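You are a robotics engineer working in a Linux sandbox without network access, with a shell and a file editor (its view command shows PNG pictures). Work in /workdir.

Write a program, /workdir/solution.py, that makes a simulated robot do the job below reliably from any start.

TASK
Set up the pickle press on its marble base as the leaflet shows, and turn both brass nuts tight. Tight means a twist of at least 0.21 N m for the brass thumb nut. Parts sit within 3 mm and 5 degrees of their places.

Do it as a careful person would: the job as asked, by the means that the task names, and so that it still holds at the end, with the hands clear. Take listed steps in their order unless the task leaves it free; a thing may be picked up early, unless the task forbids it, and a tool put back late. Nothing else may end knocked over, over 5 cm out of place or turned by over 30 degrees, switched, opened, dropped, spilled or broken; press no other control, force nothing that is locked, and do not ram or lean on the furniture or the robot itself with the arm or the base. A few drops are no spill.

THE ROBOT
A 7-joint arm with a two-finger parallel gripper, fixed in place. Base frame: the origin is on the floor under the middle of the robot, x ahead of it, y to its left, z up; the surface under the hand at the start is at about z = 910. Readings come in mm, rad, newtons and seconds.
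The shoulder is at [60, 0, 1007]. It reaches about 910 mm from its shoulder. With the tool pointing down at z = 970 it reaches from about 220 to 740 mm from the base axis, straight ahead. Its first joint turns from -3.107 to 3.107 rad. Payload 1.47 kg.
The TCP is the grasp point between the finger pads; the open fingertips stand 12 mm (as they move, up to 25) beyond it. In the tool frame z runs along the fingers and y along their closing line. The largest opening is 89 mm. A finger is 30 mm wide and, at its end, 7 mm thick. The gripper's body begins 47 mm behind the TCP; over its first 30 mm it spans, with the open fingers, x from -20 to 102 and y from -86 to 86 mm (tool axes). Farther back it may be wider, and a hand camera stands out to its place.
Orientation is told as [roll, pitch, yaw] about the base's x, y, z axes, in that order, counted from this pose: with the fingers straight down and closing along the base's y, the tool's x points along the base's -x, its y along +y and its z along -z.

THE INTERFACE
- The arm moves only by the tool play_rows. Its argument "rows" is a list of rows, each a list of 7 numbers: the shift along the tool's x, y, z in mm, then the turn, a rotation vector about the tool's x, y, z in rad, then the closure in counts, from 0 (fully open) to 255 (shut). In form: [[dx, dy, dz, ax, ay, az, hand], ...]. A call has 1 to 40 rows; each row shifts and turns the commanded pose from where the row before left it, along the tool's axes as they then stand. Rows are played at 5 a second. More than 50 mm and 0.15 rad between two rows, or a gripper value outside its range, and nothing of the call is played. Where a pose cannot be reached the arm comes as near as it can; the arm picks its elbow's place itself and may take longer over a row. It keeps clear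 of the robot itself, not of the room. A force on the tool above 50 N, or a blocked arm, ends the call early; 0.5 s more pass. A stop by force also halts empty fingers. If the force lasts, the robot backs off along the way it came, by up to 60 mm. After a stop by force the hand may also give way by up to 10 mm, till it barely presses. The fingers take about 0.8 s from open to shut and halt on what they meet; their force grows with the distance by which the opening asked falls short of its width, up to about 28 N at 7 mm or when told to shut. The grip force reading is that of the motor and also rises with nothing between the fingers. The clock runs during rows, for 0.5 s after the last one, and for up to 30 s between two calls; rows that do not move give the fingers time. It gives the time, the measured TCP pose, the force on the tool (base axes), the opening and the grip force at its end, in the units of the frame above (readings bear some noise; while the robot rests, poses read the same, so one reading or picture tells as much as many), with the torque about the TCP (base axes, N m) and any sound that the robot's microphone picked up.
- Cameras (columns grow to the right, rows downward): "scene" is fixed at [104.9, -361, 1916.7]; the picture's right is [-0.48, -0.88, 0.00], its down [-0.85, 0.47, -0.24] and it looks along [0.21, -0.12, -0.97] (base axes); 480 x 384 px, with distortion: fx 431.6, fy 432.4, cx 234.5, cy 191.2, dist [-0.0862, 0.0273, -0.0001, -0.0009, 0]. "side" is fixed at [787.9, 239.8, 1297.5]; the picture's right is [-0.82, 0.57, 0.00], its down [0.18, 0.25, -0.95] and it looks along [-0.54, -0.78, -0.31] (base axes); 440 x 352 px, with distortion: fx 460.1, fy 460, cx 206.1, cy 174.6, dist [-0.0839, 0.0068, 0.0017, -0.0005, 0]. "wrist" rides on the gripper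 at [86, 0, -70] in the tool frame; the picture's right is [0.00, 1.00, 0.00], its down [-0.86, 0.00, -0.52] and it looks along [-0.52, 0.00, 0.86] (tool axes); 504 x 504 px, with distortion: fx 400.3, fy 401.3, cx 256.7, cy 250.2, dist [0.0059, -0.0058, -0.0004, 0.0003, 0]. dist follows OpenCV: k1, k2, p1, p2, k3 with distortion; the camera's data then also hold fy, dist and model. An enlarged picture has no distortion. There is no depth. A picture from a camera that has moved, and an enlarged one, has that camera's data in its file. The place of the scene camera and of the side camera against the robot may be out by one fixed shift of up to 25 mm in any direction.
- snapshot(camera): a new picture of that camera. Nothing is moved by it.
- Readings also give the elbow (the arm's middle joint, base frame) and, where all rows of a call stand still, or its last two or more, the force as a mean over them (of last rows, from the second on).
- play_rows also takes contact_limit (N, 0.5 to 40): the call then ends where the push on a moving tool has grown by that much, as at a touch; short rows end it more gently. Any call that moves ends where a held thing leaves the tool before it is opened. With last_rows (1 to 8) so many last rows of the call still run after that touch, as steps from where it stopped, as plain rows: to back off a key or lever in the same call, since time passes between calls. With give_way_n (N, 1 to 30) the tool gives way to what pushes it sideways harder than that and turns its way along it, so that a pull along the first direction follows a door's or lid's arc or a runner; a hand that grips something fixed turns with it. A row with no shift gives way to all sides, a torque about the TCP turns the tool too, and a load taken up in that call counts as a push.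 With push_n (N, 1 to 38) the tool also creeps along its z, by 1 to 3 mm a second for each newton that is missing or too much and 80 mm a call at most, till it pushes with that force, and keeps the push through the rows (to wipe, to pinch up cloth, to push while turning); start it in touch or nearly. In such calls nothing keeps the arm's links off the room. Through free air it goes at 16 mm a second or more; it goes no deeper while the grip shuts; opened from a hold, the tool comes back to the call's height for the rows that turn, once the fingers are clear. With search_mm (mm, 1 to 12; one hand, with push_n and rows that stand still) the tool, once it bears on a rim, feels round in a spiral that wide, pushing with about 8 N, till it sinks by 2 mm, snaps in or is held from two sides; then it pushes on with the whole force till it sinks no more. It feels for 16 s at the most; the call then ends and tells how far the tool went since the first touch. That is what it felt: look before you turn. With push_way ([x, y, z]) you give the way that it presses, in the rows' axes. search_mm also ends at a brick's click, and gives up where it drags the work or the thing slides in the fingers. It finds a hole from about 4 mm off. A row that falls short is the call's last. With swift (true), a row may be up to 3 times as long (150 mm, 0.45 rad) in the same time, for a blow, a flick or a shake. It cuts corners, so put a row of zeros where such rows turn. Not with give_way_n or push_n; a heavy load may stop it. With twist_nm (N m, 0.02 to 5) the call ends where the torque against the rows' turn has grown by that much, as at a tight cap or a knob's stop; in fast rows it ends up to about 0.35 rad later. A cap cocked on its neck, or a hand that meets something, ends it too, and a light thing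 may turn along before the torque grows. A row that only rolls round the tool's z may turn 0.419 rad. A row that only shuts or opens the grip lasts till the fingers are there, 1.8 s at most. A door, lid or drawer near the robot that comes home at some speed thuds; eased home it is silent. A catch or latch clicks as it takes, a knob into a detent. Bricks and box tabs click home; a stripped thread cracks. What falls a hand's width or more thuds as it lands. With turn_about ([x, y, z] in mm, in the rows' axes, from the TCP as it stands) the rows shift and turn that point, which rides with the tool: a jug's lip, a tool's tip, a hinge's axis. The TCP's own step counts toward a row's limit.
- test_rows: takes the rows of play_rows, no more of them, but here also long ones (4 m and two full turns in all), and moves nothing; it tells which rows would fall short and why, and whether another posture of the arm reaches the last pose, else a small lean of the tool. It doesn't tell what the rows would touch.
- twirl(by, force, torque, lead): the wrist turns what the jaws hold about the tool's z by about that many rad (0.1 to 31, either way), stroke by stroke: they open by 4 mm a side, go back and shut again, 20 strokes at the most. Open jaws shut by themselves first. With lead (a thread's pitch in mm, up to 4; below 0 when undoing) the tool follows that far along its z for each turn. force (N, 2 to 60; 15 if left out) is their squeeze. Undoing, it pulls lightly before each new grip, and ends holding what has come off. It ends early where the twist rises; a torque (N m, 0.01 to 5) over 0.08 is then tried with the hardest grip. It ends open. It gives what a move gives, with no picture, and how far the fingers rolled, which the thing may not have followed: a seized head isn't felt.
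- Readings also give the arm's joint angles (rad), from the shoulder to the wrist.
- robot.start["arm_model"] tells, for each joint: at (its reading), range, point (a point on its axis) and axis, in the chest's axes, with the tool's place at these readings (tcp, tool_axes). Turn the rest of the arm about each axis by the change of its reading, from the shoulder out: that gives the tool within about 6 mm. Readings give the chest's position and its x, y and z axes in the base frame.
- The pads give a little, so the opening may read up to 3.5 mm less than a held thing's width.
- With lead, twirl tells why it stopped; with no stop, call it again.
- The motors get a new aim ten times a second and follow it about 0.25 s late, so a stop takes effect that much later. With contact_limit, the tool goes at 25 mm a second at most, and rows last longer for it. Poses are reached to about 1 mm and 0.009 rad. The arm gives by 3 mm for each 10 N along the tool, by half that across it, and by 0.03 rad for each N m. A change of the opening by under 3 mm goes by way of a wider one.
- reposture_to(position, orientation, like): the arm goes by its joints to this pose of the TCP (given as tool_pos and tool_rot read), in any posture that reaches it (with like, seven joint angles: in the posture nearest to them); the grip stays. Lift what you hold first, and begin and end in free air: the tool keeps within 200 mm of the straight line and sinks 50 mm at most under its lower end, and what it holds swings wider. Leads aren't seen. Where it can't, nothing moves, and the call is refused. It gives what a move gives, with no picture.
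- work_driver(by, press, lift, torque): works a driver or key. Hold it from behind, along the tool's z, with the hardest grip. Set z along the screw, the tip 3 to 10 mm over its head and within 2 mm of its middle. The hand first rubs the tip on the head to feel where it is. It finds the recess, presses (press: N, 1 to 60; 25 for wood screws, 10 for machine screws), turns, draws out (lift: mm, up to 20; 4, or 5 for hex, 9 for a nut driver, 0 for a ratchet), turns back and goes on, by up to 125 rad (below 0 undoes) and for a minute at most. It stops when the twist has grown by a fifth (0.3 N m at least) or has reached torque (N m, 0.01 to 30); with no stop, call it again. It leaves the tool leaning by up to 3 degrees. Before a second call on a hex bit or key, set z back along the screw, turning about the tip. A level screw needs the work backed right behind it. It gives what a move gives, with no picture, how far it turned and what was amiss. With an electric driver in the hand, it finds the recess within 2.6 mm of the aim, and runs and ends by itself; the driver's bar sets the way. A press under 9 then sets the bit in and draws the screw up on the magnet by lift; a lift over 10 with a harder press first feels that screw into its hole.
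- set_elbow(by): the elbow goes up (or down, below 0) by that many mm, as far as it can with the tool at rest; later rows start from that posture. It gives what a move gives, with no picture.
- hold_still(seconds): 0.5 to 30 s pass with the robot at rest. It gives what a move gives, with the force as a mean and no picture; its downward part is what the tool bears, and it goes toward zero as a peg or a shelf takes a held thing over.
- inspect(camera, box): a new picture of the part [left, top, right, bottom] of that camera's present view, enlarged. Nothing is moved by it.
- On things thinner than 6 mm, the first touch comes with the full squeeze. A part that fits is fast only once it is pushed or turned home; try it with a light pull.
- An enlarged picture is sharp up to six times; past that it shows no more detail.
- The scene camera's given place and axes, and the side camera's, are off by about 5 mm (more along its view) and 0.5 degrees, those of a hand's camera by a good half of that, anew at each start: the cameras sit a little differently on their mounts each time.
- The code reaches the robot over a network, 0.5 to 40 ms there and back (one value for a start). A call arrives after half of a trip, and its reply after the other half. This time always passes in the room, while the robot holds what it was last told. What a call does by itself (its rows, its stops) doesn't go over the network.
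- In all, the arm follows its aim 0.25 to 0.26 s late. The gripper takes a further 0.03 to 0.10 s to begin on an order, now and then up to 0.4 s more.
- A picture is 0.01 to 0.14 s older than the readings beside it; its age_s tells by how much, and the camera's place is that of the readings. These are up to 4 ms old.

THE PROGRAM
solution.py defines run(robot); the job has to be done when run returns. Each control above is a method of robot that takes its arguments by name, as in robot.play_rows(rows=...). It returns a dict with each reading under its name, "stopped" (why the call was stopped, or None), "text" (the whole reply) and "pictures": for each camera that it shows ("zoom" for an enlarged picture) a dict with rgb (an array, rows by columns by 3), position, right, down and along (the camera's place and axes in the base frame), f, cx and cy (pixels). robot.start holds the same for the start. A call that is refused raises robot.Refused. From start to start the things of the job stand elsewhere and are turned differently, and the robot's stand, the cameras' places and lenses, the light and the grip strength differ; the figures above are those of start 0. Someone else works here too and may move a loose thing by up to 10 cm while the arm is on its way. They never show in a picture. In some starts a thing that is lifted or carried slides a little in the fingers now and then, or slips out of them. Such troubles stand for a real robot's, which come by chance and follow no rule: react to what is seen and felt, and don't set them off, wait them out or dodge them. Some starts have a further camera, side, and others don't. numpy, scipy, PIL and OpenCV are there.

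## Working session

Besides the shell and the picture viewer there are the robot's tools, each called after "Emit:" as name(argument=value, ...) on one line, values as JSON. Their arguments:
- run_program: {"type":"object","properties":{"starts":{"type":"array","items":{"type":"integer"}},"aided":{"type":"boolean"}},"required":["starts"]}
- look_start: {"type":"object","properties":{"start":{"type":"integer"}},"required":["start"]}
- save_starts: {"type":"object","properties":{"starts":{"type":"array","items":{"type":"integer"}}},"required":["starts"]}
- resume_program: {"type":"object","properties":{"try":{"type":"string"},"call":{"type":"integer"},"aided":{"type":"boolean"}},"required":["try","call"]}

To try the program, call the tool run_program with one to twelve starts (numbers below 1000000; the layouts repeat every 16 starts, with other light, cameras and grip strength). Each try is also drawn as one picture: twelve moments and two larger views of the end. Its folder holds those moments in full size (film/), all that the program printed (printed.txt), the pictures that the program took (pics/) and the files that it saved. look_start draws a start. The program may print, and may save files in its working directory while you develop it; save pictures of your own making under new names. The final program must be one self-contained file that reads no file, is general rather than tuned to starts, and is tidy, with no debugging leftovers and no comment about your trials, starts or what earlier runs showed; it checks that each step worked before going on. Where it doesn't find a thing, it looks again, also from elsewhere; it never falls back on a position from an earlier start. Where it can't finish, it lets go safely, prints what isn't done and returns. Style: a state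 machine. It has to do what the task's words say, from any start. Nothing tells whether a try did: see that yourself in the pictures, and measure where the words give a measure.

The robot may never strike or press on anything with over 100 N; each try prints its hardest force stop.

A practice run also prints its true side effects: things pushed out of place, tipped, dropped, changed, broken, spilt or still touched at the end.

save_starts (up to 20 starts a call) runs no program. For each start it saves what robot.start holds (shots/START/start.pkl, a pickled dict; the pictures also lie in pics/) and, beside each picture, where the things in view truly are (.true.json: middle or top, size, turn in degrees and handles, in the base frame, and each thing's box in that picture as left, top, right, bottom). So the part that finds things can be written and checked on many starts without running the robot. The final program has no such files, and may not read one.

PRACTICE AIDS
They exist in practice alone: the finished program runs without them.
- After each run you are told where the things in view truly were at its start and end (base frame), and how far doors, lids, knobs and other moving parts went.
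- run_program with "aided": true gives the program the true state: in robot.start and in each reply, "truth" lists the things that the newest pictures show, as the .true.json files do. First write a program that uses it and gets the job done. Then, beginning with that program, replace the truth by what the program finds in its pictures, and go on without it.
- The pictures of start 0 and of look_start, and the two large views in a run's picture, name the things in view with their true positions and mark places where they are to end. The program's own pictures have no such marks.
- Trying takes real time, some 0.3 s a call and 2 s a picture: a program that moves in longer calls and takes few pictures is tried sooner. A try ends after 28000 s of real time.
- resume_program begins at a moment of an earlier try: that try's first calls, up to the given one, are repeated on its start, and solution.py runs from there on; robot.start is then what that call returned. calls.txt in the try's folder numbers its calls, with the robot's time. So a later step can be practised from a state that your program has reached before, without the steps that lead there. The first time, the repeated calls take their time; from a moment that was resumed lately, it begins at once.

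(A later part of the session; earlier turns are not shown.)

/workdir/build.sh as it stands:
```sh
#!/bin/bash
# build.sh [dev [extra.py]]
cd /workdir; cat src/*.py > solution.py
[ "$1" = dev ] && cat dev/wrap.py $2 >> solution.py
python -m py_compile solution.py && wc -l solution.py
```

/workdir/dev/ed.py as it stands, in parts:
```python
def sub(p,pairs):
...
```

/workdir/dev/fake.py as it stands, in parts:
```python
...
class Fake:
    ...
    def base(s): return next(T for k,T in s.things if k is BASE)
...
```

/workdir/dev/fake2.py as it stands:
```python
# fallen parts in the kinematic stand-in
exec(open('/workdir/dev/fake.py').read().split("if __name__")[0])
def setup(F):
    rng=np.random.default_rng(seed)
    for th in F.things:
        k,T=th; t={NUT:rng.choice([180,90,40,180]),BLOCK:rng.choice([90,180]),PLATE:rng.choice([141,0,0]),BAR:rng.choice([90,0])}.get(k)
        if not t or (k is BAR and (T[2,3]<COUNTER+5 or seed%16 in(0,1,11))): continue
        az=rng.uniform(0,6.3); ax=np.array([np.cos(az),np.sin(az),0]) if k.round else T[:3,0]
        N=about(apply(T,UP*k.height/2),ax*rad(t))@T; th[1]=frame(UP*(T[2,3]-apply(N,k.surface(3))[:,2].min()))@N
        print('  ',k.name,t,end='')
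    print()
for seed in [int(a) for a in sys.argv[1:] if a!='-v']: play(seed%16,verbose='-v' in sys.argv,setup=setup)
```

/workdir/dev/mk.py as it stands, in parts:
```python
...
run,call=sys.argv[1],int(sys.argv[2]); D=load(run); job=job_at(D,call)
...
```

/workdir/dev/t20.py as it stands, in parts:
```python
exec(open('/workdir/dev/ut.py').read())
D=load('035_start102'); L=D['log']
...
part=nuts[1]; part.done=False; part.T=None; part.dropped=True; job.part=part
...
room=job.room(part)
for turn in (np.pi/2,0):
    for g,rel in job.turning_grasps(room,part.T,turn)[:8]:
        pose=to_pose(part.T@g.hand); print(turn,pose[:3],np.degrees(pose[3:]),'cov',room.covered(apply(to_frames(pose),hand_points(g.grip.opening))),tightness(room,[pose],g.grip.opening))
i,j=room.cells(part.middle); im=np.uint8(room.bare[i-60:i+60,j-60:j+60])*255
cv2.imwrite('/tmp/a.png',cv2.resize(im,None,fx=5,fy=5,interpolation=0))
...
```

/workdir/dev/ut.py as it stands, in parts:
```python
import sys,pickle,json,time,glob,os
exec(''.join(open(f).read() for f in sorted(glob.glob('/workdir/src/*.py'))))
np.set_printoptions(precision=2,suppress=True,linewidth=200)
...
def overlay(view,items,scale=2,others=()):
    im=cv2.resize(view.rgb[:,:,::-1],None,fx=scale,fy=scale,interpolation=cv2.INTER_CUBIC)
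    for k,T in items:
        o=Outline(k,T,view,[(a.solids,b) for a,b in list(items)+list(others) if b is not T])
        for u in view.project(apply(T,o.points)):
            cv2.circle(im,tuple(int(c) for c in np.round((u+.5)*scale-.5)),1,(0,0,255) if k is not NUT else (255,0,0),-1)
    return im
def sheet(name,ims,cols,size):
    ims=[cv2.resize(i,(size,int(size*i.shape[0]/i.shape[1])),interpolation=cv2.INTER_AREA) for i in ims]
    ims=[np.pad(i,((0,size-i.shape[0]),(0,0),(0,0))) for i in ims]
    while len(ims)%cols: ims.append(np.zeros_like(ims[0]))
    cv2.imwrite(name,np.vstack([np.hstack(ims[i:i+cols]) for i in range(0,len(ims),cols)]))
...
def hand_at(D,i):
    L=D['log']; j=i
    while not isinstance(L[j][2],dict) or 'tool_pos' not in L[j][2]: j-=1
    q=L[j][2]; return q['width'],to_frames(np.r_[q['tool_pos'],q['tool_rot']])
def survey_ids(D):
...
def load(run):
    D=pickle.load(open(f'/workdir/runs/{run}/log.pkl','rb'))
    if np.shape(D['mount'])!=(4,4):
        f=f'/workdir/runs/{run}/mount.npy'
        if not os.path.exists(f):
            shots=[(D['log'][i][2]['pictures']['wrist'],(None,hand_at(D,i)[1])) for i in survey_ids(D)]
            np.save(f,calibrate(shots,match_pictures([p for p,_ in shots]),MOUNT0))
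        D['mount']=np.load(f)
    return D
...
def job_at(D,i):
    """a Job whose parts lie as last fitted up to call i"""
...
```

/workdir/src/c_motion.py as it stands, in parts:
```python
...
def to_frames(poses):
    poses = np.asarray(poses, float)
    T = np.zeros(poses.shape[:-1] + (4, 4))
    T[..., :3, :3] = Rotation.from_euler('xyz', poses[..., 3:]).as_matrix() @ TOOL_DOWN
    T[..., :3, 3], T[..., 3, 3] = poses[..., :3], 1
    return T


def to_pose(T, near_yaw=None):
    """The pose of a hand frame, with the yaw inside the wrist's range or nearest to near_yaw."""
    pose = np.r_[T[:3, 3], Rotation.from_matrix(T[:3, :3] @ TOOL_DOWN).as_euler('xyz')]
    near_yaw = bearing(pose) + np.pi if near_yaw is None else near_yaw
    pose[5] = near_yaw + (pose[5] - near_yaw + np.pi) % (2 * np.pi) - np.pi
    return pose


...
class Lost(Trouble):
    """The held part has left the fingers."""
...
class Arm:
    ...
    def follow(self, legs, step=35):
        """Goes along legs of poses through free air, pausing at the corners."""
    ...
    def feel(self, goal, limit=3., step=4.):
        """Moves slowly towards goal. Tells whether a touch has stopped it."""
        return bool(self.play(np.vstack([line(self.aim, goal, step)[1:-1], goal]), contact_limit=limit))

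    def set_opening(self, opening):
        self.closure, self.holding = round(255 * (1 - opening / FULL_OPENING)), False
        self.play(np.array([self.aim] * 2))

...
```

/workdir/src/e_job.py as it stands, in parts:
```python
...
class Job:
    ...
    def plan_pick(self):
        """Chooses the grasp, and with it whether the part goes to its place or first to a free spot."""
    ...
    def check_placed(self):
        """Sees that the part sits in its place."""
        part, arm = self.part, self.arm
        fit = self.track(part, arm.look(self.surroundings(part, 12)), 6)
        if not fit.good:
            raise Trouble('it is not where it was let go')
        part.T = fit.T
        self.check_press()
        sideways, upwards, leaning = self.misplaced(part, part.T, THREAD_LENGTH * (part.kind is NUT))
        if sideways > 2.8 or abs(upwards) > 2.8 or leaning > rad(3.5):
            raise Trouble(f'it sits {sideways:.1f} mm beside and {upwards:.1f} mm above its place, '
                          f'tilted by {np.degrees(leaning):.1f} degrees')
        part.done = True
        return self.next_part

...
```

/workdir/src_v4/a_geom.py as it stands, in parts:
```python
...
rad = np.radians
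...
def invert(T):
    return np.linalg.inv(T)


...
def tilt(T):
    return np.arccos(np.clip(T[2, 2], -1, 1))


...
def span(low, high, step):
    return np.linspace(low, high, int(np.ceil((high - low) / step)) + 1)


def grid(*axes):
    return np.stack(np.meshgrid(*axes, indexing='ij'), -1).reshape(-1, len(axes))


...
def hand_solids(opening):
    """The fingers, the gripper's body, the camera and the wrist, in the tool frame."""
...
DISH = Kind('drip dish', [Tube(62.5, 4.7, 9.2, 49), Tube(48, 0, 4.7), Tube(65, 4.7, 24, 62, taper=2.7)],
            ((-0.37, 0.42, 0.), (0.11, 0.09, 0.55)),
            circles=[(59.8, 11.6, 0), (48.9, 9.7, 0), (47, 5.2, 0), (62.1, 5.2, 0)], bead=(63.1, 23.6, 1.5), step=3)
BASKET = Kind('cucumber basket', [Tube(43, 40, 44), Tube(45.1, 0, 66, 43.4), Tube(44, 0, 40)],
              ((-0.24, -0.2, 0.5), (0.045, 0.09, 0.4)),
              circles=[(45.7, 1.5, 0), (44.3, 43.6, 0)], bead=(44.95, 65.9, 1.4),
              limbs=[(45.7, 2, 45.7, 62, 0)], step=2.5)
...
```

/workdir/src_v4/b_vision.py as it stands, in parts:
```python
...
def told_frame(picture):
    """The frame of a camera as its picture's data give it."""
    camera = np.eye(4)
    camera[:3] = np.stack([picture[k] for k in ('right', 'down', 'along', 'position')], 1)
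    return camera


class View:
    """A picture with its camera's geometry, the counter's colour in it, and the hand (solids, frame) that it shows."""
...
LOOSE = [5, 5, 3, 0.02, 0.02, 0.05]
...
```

View /tmp/a.png

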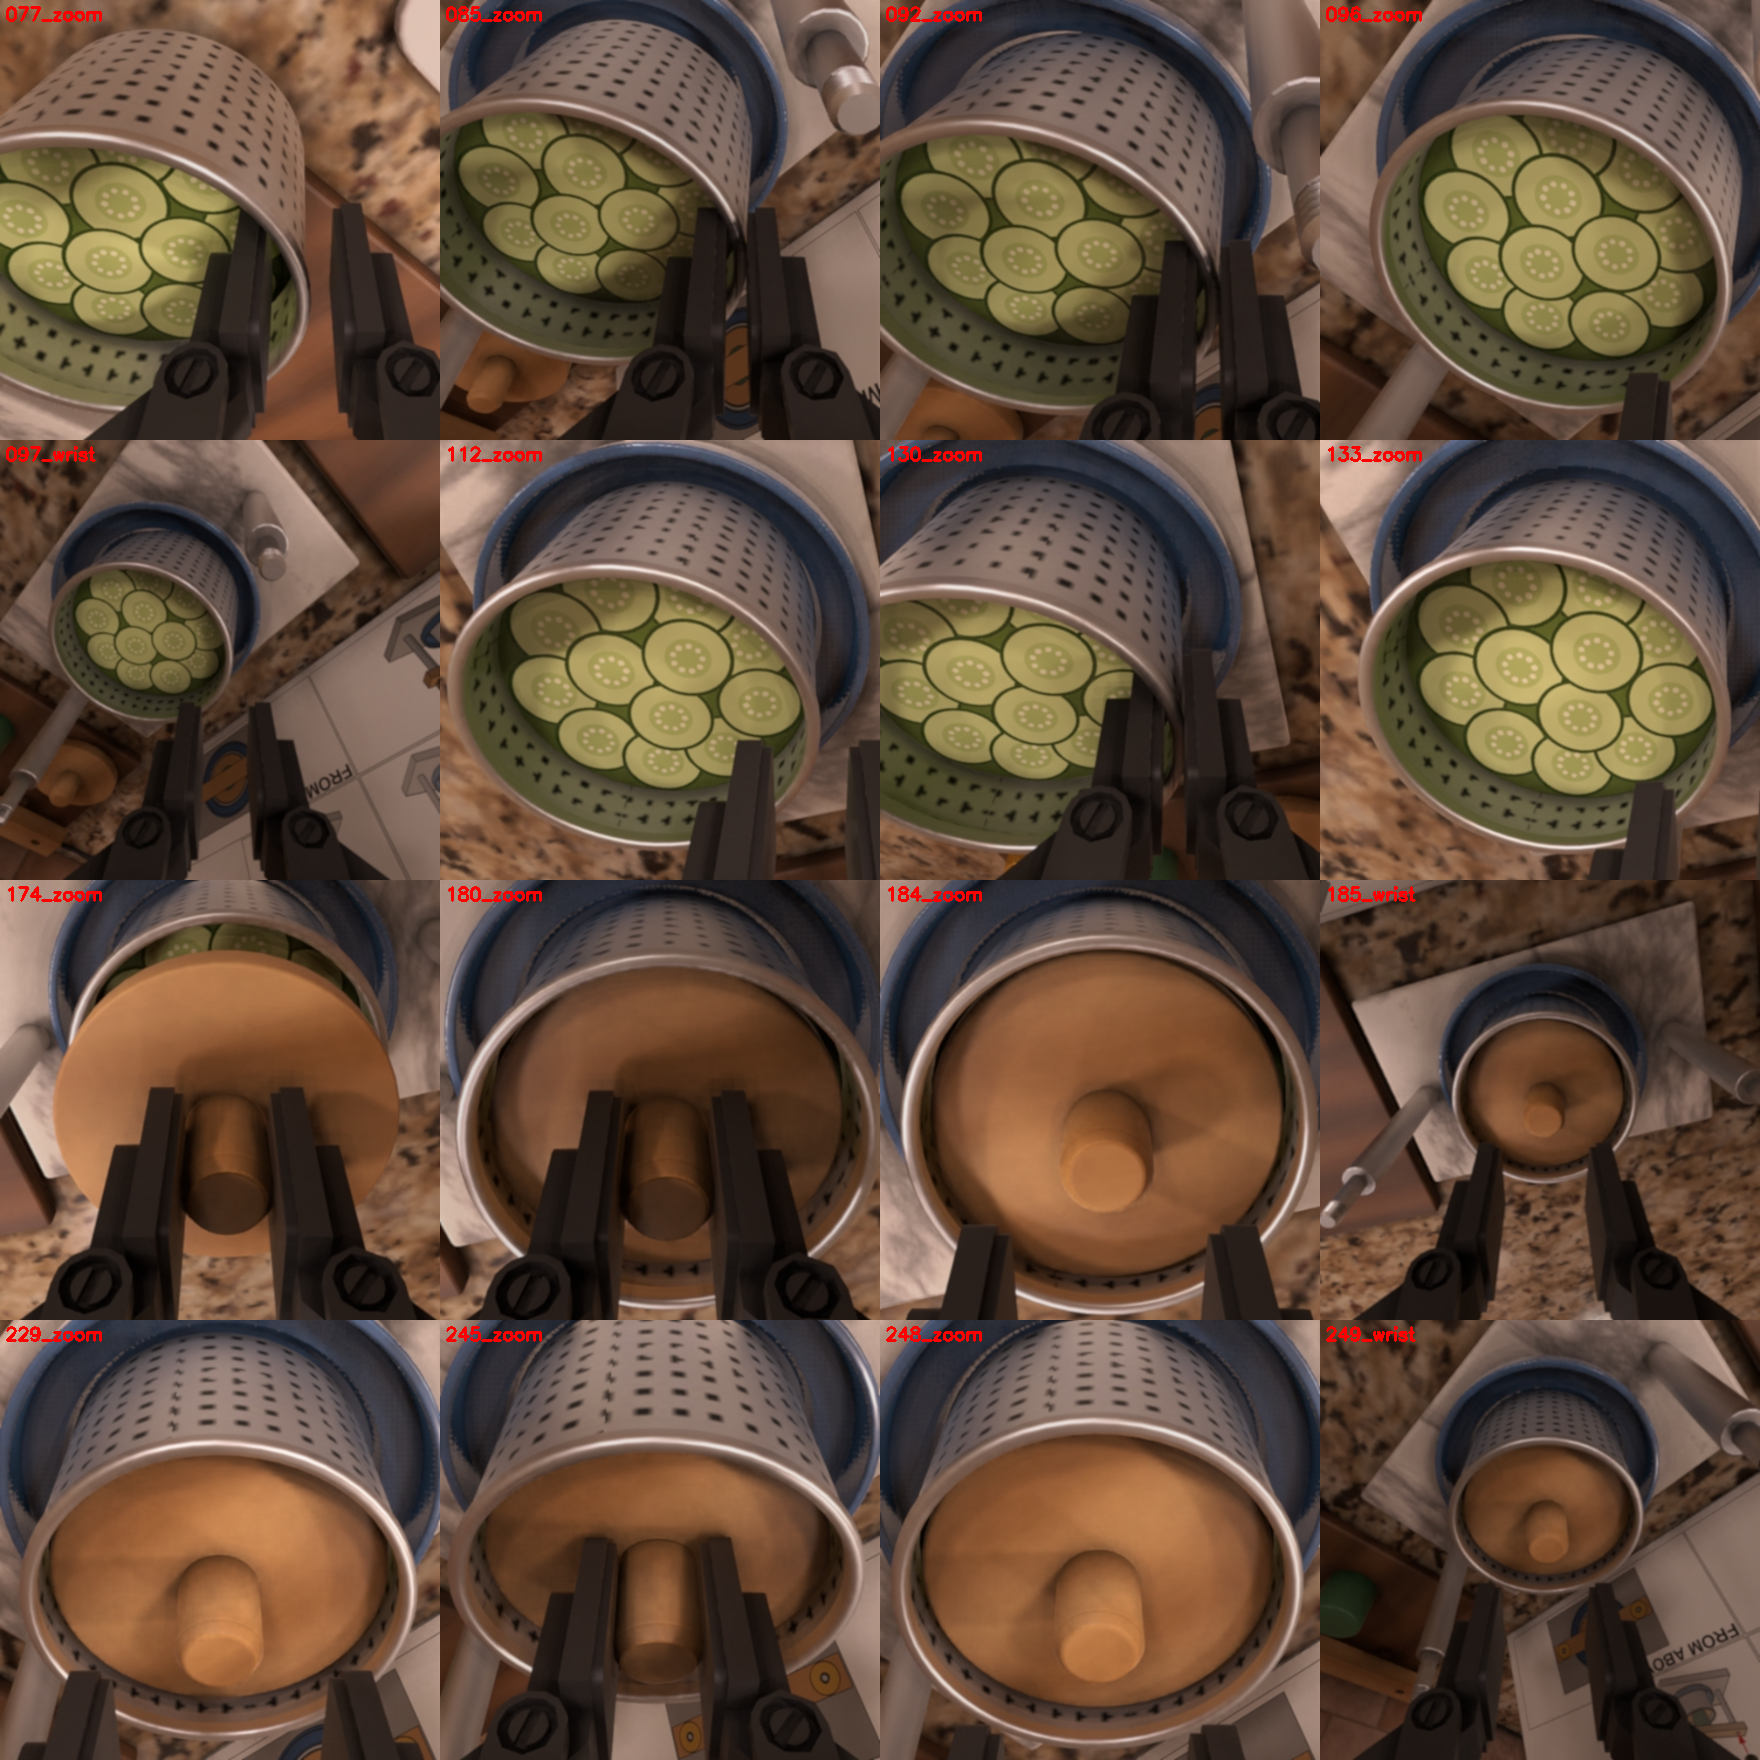

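```bash
cd /workdir && cat > dev/t21.py <<'E'
exec(open('/workdir/dev/ut.py').read())
D=load('035_start107'); L=D['log']
job=job_at(D,len(L)-1)
st=L[0][2]; told=invert(to_frames(np.r_[st['tool_pos'],st['tool_rot']]))@told_frame(st['pictures']['wrist'])
def V(n):
    P=json.load(open(f'runs/034_start107/pics/{n}.json')); P['rgb']=cv2.imread(f'runs/034_start107/pics/{n}.png')[:,:,::-1].copy()
    w=st['pictures']['wrist']
    if 'wrist' in n: P.update({k:w[k] for k in ('fy','dist','model') if k in w and k not in P})
    T=told_frame(P)@invert(told)
    return View(P,T@D['mount'],D['counter'],(hand_solids(16.),T))
b=job.parts[1]; others=[(p.kind.solids,p.T) for p in (job.base,job.parts[0])]
ims=[]
for n in ('092_zoom','096_zoom','097_wrist','104_wrist','107_wrist','112_zoom','130_zoom','133_zoom'):
    v=V(n); step=3
    fit=follow(BASKET,[b.T],grid(span(-8,8,step),span(-8,8,step),[0.]),v,others,[3,3,.3,.002,.002,.05],LOOSE)
    print(n,fit.edges,fit.T[:3,3]-job.base.T[:3,3],np.degrees(tilt(fit.T)))
    ims.append(overlay(v,[(BASKET,fit.T),(DISH,job.parts[0].T)]))
sheet('/tmp/a.png',ims,4,450)
E
python3 dev/t21.py; sed -n 72,86p runs/034_start107/calls.txt
```

```text
092_zoom 0.6633092094921121 [-0.39  1.11 28.96] 0.13466604249376277
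096_zoom 0.7940274264662955 [ 5.47  3.24 31.21] 2.0250455118210975
097_wrist 0.8016202532014444 [ 5.36  3.53 31.03] 2.1091016225387715
104_wrist 0.8539983984184455 [ 5.63  3.85 31.03] 2.9034371079247645
107_wrist 0.7860392382089176 [ 6.78  4.33 30.64] 2.727892766585065
112_zoom 0.8684115009948808 [ 6.31  4.19 30.91] 3.5454355616009186
130_zoom 0.7648597306244044 [-0.04  1.33 28.82] 0.22244938461970842
133_zoom 0.8588650602768398 [ 0.71  0.61 28.57] 0.2738242160715738
72 134.6 s play_rows
73 135.5 s play_rows
74 136.3 s reposture_to
75 138.2 s play_rows
76 138.2 s inspect
77 142.8 s play_rows
78 145.0 s play_rows
79 145.0 s inspect
80 147.1 s snapshot
81 148.4 s play_rows
82 150.5 s play_rows
83 152.2 s play_rows
84 153.9 s play_rows
85 154.6 s reposture_to
86 154.6 s snapshot
```

```bash
cd /workdir && for n in 085_zoom 092_zoom 096_zoom 130_zoom 133_zoom; do cat runs/034_start107/pics/$n.json; echo; done; grep -n "basket" runs/035_start107/trace.txt | head -30; awk '$1>=64 && $1<=84' runs/035_start107/trace.txt | cut -c1-220
```

```text
{"position": [363.2, -415.1, 1114.9], "right": [1.0, -0.0042, 0.0018], "down": [-0.0045, -0.8567, 0.5159], "along": [-0.0006, -0.5159, -0.8567], "f": 526.7, "cx": 337.9, "cy": 170.6, "age_s": 0.027}
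{"position": [368.8, -412.7, 1097.5], "right": [0.9992, -0.0033, -0.0412], "down": [0.0184, -0.8575, 0.5142], "along": [-0.037, -0.5146, -0.8567], "f": 583.2, "cx": 373.8, "cy": 201.2, "age_s": 0.036}
{"position": [370.5, -413.5, 1156.7], "right": [0.9992, -0.0033, -0.0398], "down": [0.0176, -0.8569, 0.5152], "along": [-0.0358, -0.5155, -0.8561], "f": 782.4, "cx": 452.5, "cy": 329.0, "age_s": 0.038}
{"position": [417.1, -496.3, 1077.0], "right": [0.4948, -0.869, -0.0121], "down": [-0.7306, -0.4234, 0.5356], "along": [-0.4706, -0.2561, -0.8443], "f": 521.3, "cx": 334.4, "cy": 174.0, "age_s": 0.03}
{"position": [417.7, -496.3, 1137.5], "right": [0.4965, -0.8679, -0.0089], "down": [-0.7305, -0.4235, 0.5357], "along": [-0.4688, -0.2595, -0.8444], "f": 720.5, "cx": 452.8, "cy": 301.4, "age_s": 0.052}
27: 32  34.8    find e0.80 c0.88 cucumber basket [ 445.7 -246.9  954.5] yaw 3.0 tilt 0.2 ERR [-0.3  0.1 -0.5] (yaw -34 tilt 0)
37: 32  34.8    cucumber basket [ 445.7 -246.9  954.5] yaw -0.0 tilt 0.2 ERR [-0.3  0.1 -0.5] (yaw -34 tilt 0)
81: 56 105.0 == approach cucumber basket
85: 60 114.3    follow e0.88 c0.72 cucumber basket [ 445.  -247.5  954.8] yaw -0.1 tilt 0.2 ERR [-1.  -0.5 -0.2] (yaw -34 tilt 0)
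86: 60 114.3 == take cucumber basket
90: 64 118.9    follow e0.82 c0.71 cucumber basket [ 445.3 -247.5  954.8] yaw -0.1 tilt 0.2 ERR [-0.7 -0.5 -0.2] (yaw -34 tilt 0)
93: 66 123.3 == carry cucumber basket
97: 69 130.1 == set_down cucumber basket
98: 69 130.1 == measure_in_hand cucumber basket
99: 70 130.1    follow e0.80 c0.72 cucumber basket [ 319.5 -501.2 1005.7] yaw -0.0 tilt 0.7 ERR [-0.5 -0.2 -0.3] (yaw -34 tilt 1)
101: 70 130.1 == check_press cucumber basket
107: 75 137.5 == measure_in_hand cucumber basket
108: 76 137.5    follow e0.78 c0.75 cucumber basket [ 317.5 -502.   971.7] yaw -0.0 tilt 0.0 ERR [-0.5 -0.  -0.3] (yaw -34 tilt 0)
110: 76 137.5 == let_go cucumber basket
113: 78 142.6 == check_placed cucumber basket
114: 79 142.6    follow e0.88 c0.70 cucumber basket [ 317.9 -502.   971.7] yaw -0.0 tilt 0.2 ERR [-0.1  0.  -0.3] (yaw -34 tilt 0)
115: 79 142.6 == check_press cucumber basket
 64 118.9    follow e0.82 c0.71 cucumber basket [ 445.3 -247.5  954.8] yaw -0.1 tilt 0.2 ERR [-0.7 -0.5 -0.2] (yaw -34 tilt 0)
 65 121.7     play_ 3  [489.2, -246.9, 992.6] [  0   0 -90] F [0.0, -0.01, 0.01] T [0.03, 0.02, 0.03] w 5.6   
 66 123.3     play_ 5  [489.2, -247.8, 1004.6] [  0   0 -90] F [0.2, -0.9, -4.2] T [0.0, -0.13, 0.0] w 5.6   
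 66 123.3 == carry cucumber basket
 67 124.5     play_ 3  [488.7, -246.6, 1045.0] [  0   0 -90] F [-0.2, -0.8, -3.6] T [0.0, -0.11, 0.05] w 5.6   
 68 129.3     play_ 18  [362.4, -499.3, 1043.0] [  0   0 -90] F [-0.6, 0.4, -4.1] T [-0.01, -0.15, 0.01] w 5.6   
 69 130.1     repos   [363.3, -500.8, 1044.0] [  0   0 -90] F [-0.4, 0.1, -2.9] T [0.02, -0.12, 0.01] w 5.6   
 69 130.1 == set_down cucumber basket
 69 130.1 == measure_in_hand cucumber basket
 70 130.1    follow e0.80 c0.72 cucumber basket [ 319.5 -501.2 1005.7] yaw -0.0 tilt 0.7 ERR [-0.5 -0.2 -0.3] (yaw -34 tilt 1)
 70 130.1   in hand [ -0.6 -43.5  71.3] [-0.001 -0.011 -1.   ]
 70 130.1 == check_press cucumber basket
 71 130.1    refine e0.85 c0.84 marble base [ 318.3 -502.1  984.8] yaw 45.1 tilt 0.0 ERR [ 0.3 -0.1 -0.2] (yaw -135 tilt 0)
 72 133.0     play_ 1 {'contact_limit': 3.0} [363.2, -501.2, 1043.6] [ -1   0 -90] F [-0.1, -0.6, -3.3] T [-0.01, -0.14, 0.02] w 5.6   
 73 135.0     play_ 7 {'contact_limit': 3.0} [362.5, -501.6, 1017.8] [ -1   0 -90] F [0.2, 0.7, -3.0] T [0.01, -0.15, 0.0] w 5.6   
 74 135.7     repos   [362.5, -501.7, 1018.2] [ -1   0 -90] F [-0.1, 0.0, -2.0] T [0.0, -0.1, 0.0] w 5.6   
 75 137.5     play_ 7 {'contact_limit': 3.0} [361.8, -501.4, 1009.5] [ -1   0 -90] F [0.1, 0.4, -2.6] T [0.0, -0.12, 0.02] w 5.6  stopped in row 6: the force on the tool changed by as much as was aske 
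 75 137.5 == measure_in_hand cucumber basket
 76 137.5    follow e0.78 c0.75 cucumber basket [ 317.5 -502.   971.7] yaw -0.0 tilt 0.0 ERR [-0.5 -0.  -0.3] (yaw -34 tilt 0)
 76 137.5   in hand [ -0.6 -43.4  71.3] [-0.001 -0.012 -1.   ]
 76 137.5 == let_go cucumber basket
 77 140.5     play_ 2  [361.7, -501.5, 1009.5] [ -1   0 -90] F [0.14, 0.04, -0.3] T [0.01, 0.01, 0.03] w 16.2   
 78 142.6     play_ 8  [363.0, -501.9, 1069.0] [ -1   0 -90] F [-0.3, -0.7, 0.3] T [-0.01, -0.04, -0.03] w 16.2   
 78 142.6 == check_placed cucumber basket
 79 142.6    follow e0.88 c0.70 cucumber basket [ 317.9 -502.   971.7] yaw -0.0 tilt 0.2 ERR [-0.1  0.  -0.3] (yaw -34 tilt 0)
 79 142.6 == check_press cucumber basket
 80 142.6    refine e0.86 c0.80 marble base [ 318.3 -502.   984.7] yaw 45.1 tilt 0.0 ERR [ 0.3 -0.  -0.3] (yaw -135 tilt 0)
 80 142.6 == approach pressing plate
 81 145.3     play_ 2  [363.1, -501.8, 1068.9] [ -1   0 -90] F [0.3, -0.13, 0.23] T [0.0, -0.02, 0.03] w 38.0   
 82 148.3     play_ 12  [212.7, -676.7, 1005.0] [  0  -8 -90] F [0.2, 0.5, 0.7] T [-0.03, -0.02, 0.01] w 38.0   
 83 149.1     repos   [211.4, -675.9, 1005.9] [  0  -8 -90] F [-0.6, -0.1, -1.0] T [-0.01, -0.02, -0.01] w 38.0   
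 84 149.1    follow e0.91 c0.83 pressing plate [ 211.4 -684.3  940.4] yaw 0.0 tilt 0.2 ERR [-0.6 -0.3  0.4] (yaw -133 tilt 0)
 84 149.1 == take pressing plate
```

```bash
cd /workdir && cat > /tmp/e2.py <<'E'
exec(open('dev/ed.py').read())
sub('src/e_job.py',[("if sideways > 2.8 or abs(upwards) > 2.8 or leaning > rad(3.5):","if sideways > 2.8 or not -5 < upwards < 2.8 or leaning > rad(3.5):")])
sub('dev/t20.py',[(("for turn in (np.pi/2,0):","i,j=room"),"print(job.plan_pick(),np.degrees(to_pose(part.T@job.grasp.hand)[3:]),job.aside[:3,3],np.degrees(job.final[3:]))\n")])
E
python3 /tmp/e2.py; python3 dev/t20.py; (time python3 dev/fake.py 6 9) 2>&1 | tail -12; grep -n "turning_grasps" dev/*.py | head; grep -n "== set_down thumb\|== carry thumb\|== approach thumb" runs/035_start102/trace.txt
```

```text
[[  0.7   -0.71  -0.   570.03]
 [ -0.71  -0.7   -0.    98.61]
 [  0.     0.    -1.   925.19]
 [  0.     0.     0.     1.  ]] False
True [  0.     0.   277.36] [404.96 159.39 916.  ] [  0.    0.  114.8]
The press is set up and both nuts are tight.
layout 6: sim 433s calls 159 pics 61 cpu 17s; tight: [('set_down', 'dish', 3.1, 'base'), ('set_down', 'basket', 4.7, 'base'), ('let_go', 'basket', 3.1, 'base'), ('set_down', 'block', 2.8, 'plate'), ('take', 'bar', 1.6, 'counter'), ('set_down', 'bar', 2.9, 'base'), ('set_down', 'nut', 3.1, 'base')]
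The press is set up and both nuts are tight.
layout 9: sim 426s calls 168 pics 62 cpu 15s; tight: [('set_down', 'dish', 3.1, 'base'), ('set_down', 'block', 2.8, 'plate'), ('take', 'bar', 0.8, 'counter'), ('set_down', 'bar', 1.8, 'block'), ('set_down', 'nut', 2.7, 'base')]

real	0m33.779s
user	0m30.531s
sys	0m0.925s
238:164 279.4 == approach thumb nut
250:174 293.8 == carry thumb nut
254:177 300.1 == set_down thumb nut
281:194 462.7 == approach thumb nut
293:204 476.7 == carry thumb nut
297:207 482.9 == set_down thumb nut
```

```bash
cd /workdir && (time python3 dev/fake2.py 1 2 3) 2>&1 | tail -30 | cut -c1-200
```

```text
      pinched cross bar tilt 90 at [10.21 -0.12 -4.14] hand [  0. -22.  36.]
      pinched thumb nut tilt 180 at [-11.81   0.06  -2.06] hand [  0.  60. 263.]
      pinched thumb nut tilt 90 at [-1.97  0.06 -4.08] hand [ -0.  60. 273.]
      pinched thumb nut tilt 180 at [-12.36  -0.24  -1.95] hand [ 0. 60. 94.]
      pinched thumb nut tilt 90 at [-2.05  0.07 -4.3 ] hand [  0.  60. 273.]
The press is set up and both nuts are tight.
layout 2: sim 601s calls 273 pics 81 cpu 28s; tight: [('set_down', 'dish', 3.1, 'base'), ('let_go', 'dish', 3.1, 'base'), ('set_down', 'plate', 3.4, 'basket'), ('take', 'block', 1.7, 'counter'), ('put
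   pressing plate 141   pressing block 90   thumb nut 180   thumb nut 90
pressing plate: the hand finds no way to take it
pressing plate: the hand finds no way to take it
pressing plate: the hand finds no way to take it
pressing plate: the hand finds no way to take it
pressing plate: the hand finds no way to take it
pressing plate: the hand finds no way to take it
pressing plate: the hand finds no way to take it
pressing plate: the hand finds no way to take it
pressing plate: the hand finds no way to take it
pressing plate: the hand finds no way to take it
pressing plate: the hand finds no way to take it
pressing plate: the hand finds no way to take it
pressing plate: the hand finds no way to take it
pressing plate: the hand finds no way to take it
pressing plate: the hand finds no way to take it
pressing plate: the hand finds no way to take it
Not done: pressing plate, pressing block, cross bar, thumb nut, thumb nut
layout 3: sim 230s calls 163 pics 54 cpu 17s; tight: [('set_down', 'dish', 2.8, 'base'), ('set_down', 'basket', 4.7, 'dish'), ('let_go', 'basket', 3.9, 'base')]

real	1m18.882s
user	1m12.764s
sys	0m2.312s
```

```bash
cd /workdir && cat dev/fake2.py; head -c 1500 dev/fake.py; sed 's#/workdir/src/#/workdir/src_v4/#' dev/ut.py > /tmp/ut_old.py
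```

```text
# fallen parts in the kinematic stand-in
exec(open('/workdir/dev/fake.py').read().split("if __name__")[0])
def setup(F):
    rng=np.random.default_rng(seed)
    for th in F.things:
        k,T=th; t={NUT:rng.choice([180,90,40,180]),BLOCK:rng.choice([90,180]),PLATE:rng.choice([141,0,0]),BAR:rng.choice([90,0])}.get(k)
        if not t or (k is BAR and (T[2,3]<COUNTER+5 or seed%16 in(0,1,11))): continue
        az=rng.uniform(0,6.3); ax=np.array([np.cos(az),np.sin(az),0]) if k.round else T[:3,0]
        N=about(apply(T,UP*k.height/2),ax*rad(t))@T; th[1]=frame(UP*(T[2,3]-apply(N,k.surface(3))[:,2].min()))@N
        print('  ',k.name,t,end='')
    print()
for seed in [int(a) for a in sys.argv[1:] if a!='-v']: play(seed%16,verbose='-v' in sys.argv,setup=setup)
# kinematic stand-in for the robot with oracle vision: checks planning and clearances
exec(open('/workdir/dev/ut.py').read())
import traceback
PLUG={**{s:(-53,-562) for s in (0,1,2,3,4,8,14)},**{s:(-53,-491) for s in (5,7,9,10)},11:(-123,-562),13:(-159,-597),12:(260,-385),15:(260,-385),6:(562,-53)}
def layout(s):
    seen={}
    for f in glob.glob(f'/workdir/shots/{s}/**/*.true.json',recursive=True):
        j=json.load(open(f))
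        for t in (j if isinstance(j,list) else j.get('things',j)): seen[(t['name'],tuple(t['centre']))]=t
    a=rad({12:0,15:0,6:45}.get(s,-45)); v=np.array([np.cos(a),np.sin(a),0]); u=np.array([np.sin(a),-np.cos(a),0])
    plug=np.r_[PLUG[s],1060]; leaf=plug-384.5*u+459.6*v-5*UP; n=-v*np.cos(rad(18))+UP*np.sin(rad(18))
    return [[k,T] for k,T,t in truths(list(seen.values()))],[(-u,-u@plug-13),(n,n@leaf+21)],u,v
class Fake:
    class Refused(Exception): pass
    def __init__(s,n,verbose=False):
        s.things,s.planes,s.u,s.v=layout(n); s.start=pickle.load(open(f'/workdir/shots/{n}/start.pkl','rb'))
        s.T=to_frames(np.r_[s.start['tool_pos'],s.start['tool_rot']]); s.yaw=Arm(s).pose[5]; s.w=88.8; s.held=None; s.t=0; s.calls=0; s.npic=0
        s.min={}; s.state=''; s.verbose=verbose; s.hook=None; s.rest={id(t):t[1][2,3] for t in s.things}
    def reply(s,stopped=None,**k):
        p=to_pose(s.T,s.yaw); s.yaw=p[5]; b=bearing(p); s.calls+=1; s.t+=0.5
        if abs(p[5]-b-np.pi)>rad(172): print('   WRIST LIMIT',s.state,np.degrees(p[5]-b))
      
```

```bash
cd /workdir && sed 's#/workdir/dev/ut.py#/tmp/ut_old.py#' dev/fake.py > /tmp/fake_old.py && sed 's#/workdir/dev/fake.py#/tmp/fake_old.py#' dev/fake2.py > /tmp/fake2_old.py && (python3 /tmp/fake2_old.py 3 4 5 6 7 8 9 10 2>&1 | grep -v pinched | uniq -c | cut -c1-110 > /tmp/old.txt &  python3 dev/fake2.py 3 4 5 6 7 8 9 10 2>&1 | grep -v pinched | uniq -c | cut -c1-110 > /tmp/new.txt; wait); cat /tmp/old.txt; echo; cat /tmp/new.txt
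```

```text
      1    pressing plate 141   pressing block 90   thumb nut 180   thumb nut 90
      8 pressing plate: the hand finds no way to take it
      1 Not done: pressing plate, pressing block, cross bar, thumb nut, thumb nut
      1 layout 3: sim 151s calls 107 pics 38 cpu 12s; tight: [('set_down', 'dish', 3.0, 'base'), ('set_down', 
      1    pressing block 180   cross bar 90   thumb nut 180   thumb nut 40
      3 cross bar: the hand finds no way to take it
      1 The press is set up and both nuts are tight.
      1 layout 4: sim 661s calls 308 pics 90 cpu 37s; tight: [('set_down', 'dish', 4.1, 'base'), ('set_down', 
      1    pressing plate 141   pressing block 180   thumb nut 180   thumb nut 40
      1 The press is set up and both nuts are tight.
      1 layout 5: sim 657s calls 305 pics 87 cpu 30s; tight: [('set_down', 'dish', 4.6, 'base'), ('set_down', 
      1    pressing block 180   thumb nut 180   thumb nut 180
      1 The press is set up and both nuts are tight.
      1 layout 6: sim 644s calls 299 pics 85 cpu 31s; tight: [('set_down', 'dish', 3.0, 'base'), ('set_down', 
      1    pressing block 180   cross bar 90   thumb nut 90   thumb nut 180
      1 The press is set up and both nuts are tight.
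      1 layout 7: sim 662s calls 305 pics 87 cpu 34s; tight: [('set_down', 'dish', 2.8, 'base'), ('set_down', 
      1    pressing block 90   cross bar 90   thumb nut 180   thumb nut 90
      1 thumb nut: the fingers shut to 29.6 mm instead of 15.8 mm
      1 The press is set up and both nuts are tight.
      1 layout 8: sim 638s calls 302 pics 88 cpu 27s; tight: [('set_down', 'dish', 4.6, 'base'), ('set_down', 
      1    pressing block 90   cross bar 90   thumb nut 90   thumb nut 180
      1 thumb nut: the fingers shut to 29.6 mm instead of 15.8 mm
      1 The press is set up and both nuts are tight.
      1 layout 9: sim 619s calls 286 pics 85 cpu 30s; tight: [('set_down', 'dish', 3.1, 'base'), ('set_down', 
      1    pressing block 90   thumb nut 180   thumb nut 180
      1 The press is set up and both nuts are tight.
      1 layout 10: sim 622s calls 289 pics 83 cpu 33s; tight: [('set_down', 'dish', 4.7, 'base'), ('set_down',

      1    pressing plate 141   pressing block 90   thumb nut 180   thumb nut 90
     16 pressing plate: the hand finds no way to take it
      1 Not done: pressing plate, pressing block, cross bar, thumb nut, thumb nut
      1 layout 3: sim 230s calls 163 pics 54 cpu 16s; tight: [('set_down', 'dish', 3.1, 'base'), ('set_down', 
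      1    pressing block 180   cross bar 90   thumb nut 180   thumb nut 40
      1 The press is set up and both nuts are tight.
      1 layout 4: sim 629s calls 288 pics 84 cpu 33s; tight: [('set_down', 'dish', 4.4, 'base'), ('set_down', 
      1    pressing plate 141   pressing block 180   thumb nut 180   thumb nut 40
      1 The press is set up and both nuts are tight.
      1 layout 5: sim 662s calls 305 pics 87 cpu 31s; tight: [('set_down', 'dish', 4.8, 'base'), ('set_down', 
      1    pressing block 180   thumb nut 180   thumb nut 180
      1 The press is set up and both nuts are tight.
      1 layout 6: sim 653s calls 299 pics 85 cpu 36s; tight: [('set_down', 'dish', 3.1, 'base'), ('set_down', 
      1    pressing block 180   cross bar 90   thumb nut 90   thumb nut 180
      1 The press is set up and both nuts are tight.
      1 layout 7: sim 665s calls 306 pics 87 cpu 37s; tight: [('set_down', 'dish', 2.9, 'base'), ('set_down', 
      1    pressing block 90   cross bar 90   thumb nut 180   thumb nut 90
      1 thumb nut: the fingers shut to 29.6 mm instead of 15.8 mm
      1 The press is set up and both nuts are tight.
      1 layout 8: sim 639s calls 302 pics 88 cpu 28s; tight: [('set_down', 'dish', 4.7, 'base'), ('set_down', 
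      1    pressing block 90   cross bar 90   thumb nut 90   thumb nut 180
      1 thumb nut: the fingers shut to 29.6 mm instead of 15.8 mm
      1 The press is set up and both nuts are tight.
      1 layout 9: sim 619s calls 286 pics 85 cpu 37s; tight: [('set_down', 'plate', 3.2, 'basket'), ('take', '
      1    pressing block 90   thumb nut 180   thumb nut 180
      1 The press is set up and both nuts are tight.
      1 layout 10: sim 622s calls 289 pics 83 cpu 35s; tight: [('set_down', 'dish', 4.7, 'base'), ('take', 'bl
```

```bash
cd /workdir && cat > dev/lost_on_stud.py <<'E'
def _main(job):
    arm=job.arm; feel=arm.feel; todo=[1]
    def f(goal,limit=3.,step=4.):
        if todo and arm.holding and step==2 and job.aside is None:
            todo.pop(); arm.set_opening(arm.opening+8); job.robot.w('~~ DROP'); raise Lost('it slipped out of the fingers')
        return feel(goal,limit,step)
    arm.feel=f
    job.run()
E
python3 dev/mk.py 035_start102 194 "" dev/lost_on_stud.py; sed -n 190,196p runs/035_start102/calls.txt
```

```text
1827 solution.py
[('drip dish', np.True_), ('cucumber basket', np.True_), ('pressing plate', np.True_), ('pressing block', np.True_), ('cross bar', np.True_), ('thumb nut', np.True_), ('thumb nut', np.False_)]
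190 453.2 s twirl
191 460.8 s twirl
192 462.7 s play_rows
193 462.7 s inspect
194 463.2 s snapshot
195 464.7 s play_rows
196 467.7 s play_rows
```

Emit:
resume_program(try="035_start102", call=194)

```text
start 102: the program ran to its end; ended at 749 s after 83 calls; force stops 0; side effects: none; picture: runs/036_start102/film.png
truly, at the start (base frame, mm): press base middle [474.0, 357.0, 985.0], turned 54.0 degrees; drip dish middle [348.0, 605.0, 934.0], turned -40.0 degrees; cucumber basket middle [248.0, 509.0, 955.0], turned -39.0 degrees; wooden pressing plate middle [651.0, 296.0, 940.0], turned -43.0 degrees; green pressing block middle [597.0, 230.0, 942.0], turned -43.0 degrees; cross bar middle [698.0, 141.0, 919.0], turned 46.0 degrees; brass thumb nut middle [641.0, 196.0, 930.0], turned -46.0 degrees; brass thumb nut middle [606.0, 149.0, 930.0], turned 130.0 degrees; dish board middle [336.0, 547.0, 916.0], turned -40.0 degrees; pickle press leaflet middle [615.0, 544.0, 1055.0], turned -45.0 degrees
truly, at the end (base frame, mm): press base middle [474.0, 357.0, 985.0], turned 54.0 degrees; drip dish middle [473.0, 357.0, 946.0], turned -60.0 degrees; cucumber basket middle [474.0, 356.0, 972.0], turned -45.0 degrees; wooden pressing plate middle [474.0, 355.0, 1001.0], turned -49.0 degrees; green pressing block middle [474.0, 355.0, 1014.0], turned -50.0 degrees; cross bar middle [474.0, 358.0, 1044.0], turned 53.0 degrees; brass thumb nut middle [525.0, 426.0, 1061.0], turned -129.0 degrees; brass thumb nut middle [423.0, 288.0, 1061.0], turned 14.0 degrees; bar board middle [632.0, 224.0, 920.0], turned -43.0 degrees; pickle press leaflet middle [615.0, 544.0, 1055.0], turned -45.0 degrees; dish board middle [336.0, 547.0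, 916.0], turned -40.0 degrees; blender plug middle [562.0, -53.0, 1060.0], turned -135.0 degrees; bowl cupboard drawer middle [484.0, 237.0, 786.0], slid to 0.0 (shut 0.0, open 475.0); blender cord middle [765.0, 153.0, 925.0]
truly, parts that move: bowl cupboard drawer slides from 0 (shut) to 475 (open) mm: 0 at the start, 0 to 0 on the way, 0 at the end; cancel button slides from 0 (shut) to 2 (open) mm: -0 at the start, -0 to -0 on the way, -0 at the end; browning dial turns from 0 (shut) to 250 (open) degrees: 0 at the start, 0 to 0 on the way, 0 at the end; toaster lever slides from 0 (shut) to 48 (open) mm: -0 at the start, -0 to -0 on the way, -0 at the end; blender speed dial turns from 0 (shut) to 120 (open) degrees: 0 at the start, 0 to 0 on the way, 0 at the end
thumb nut: the fingers met something on their way down
thumb nut: the fingers met something on their way down
thumb nut: the fingers met something on their way down
thumb nut: it slipped out of the fingers
The press is set up and both nuts are tight.
```

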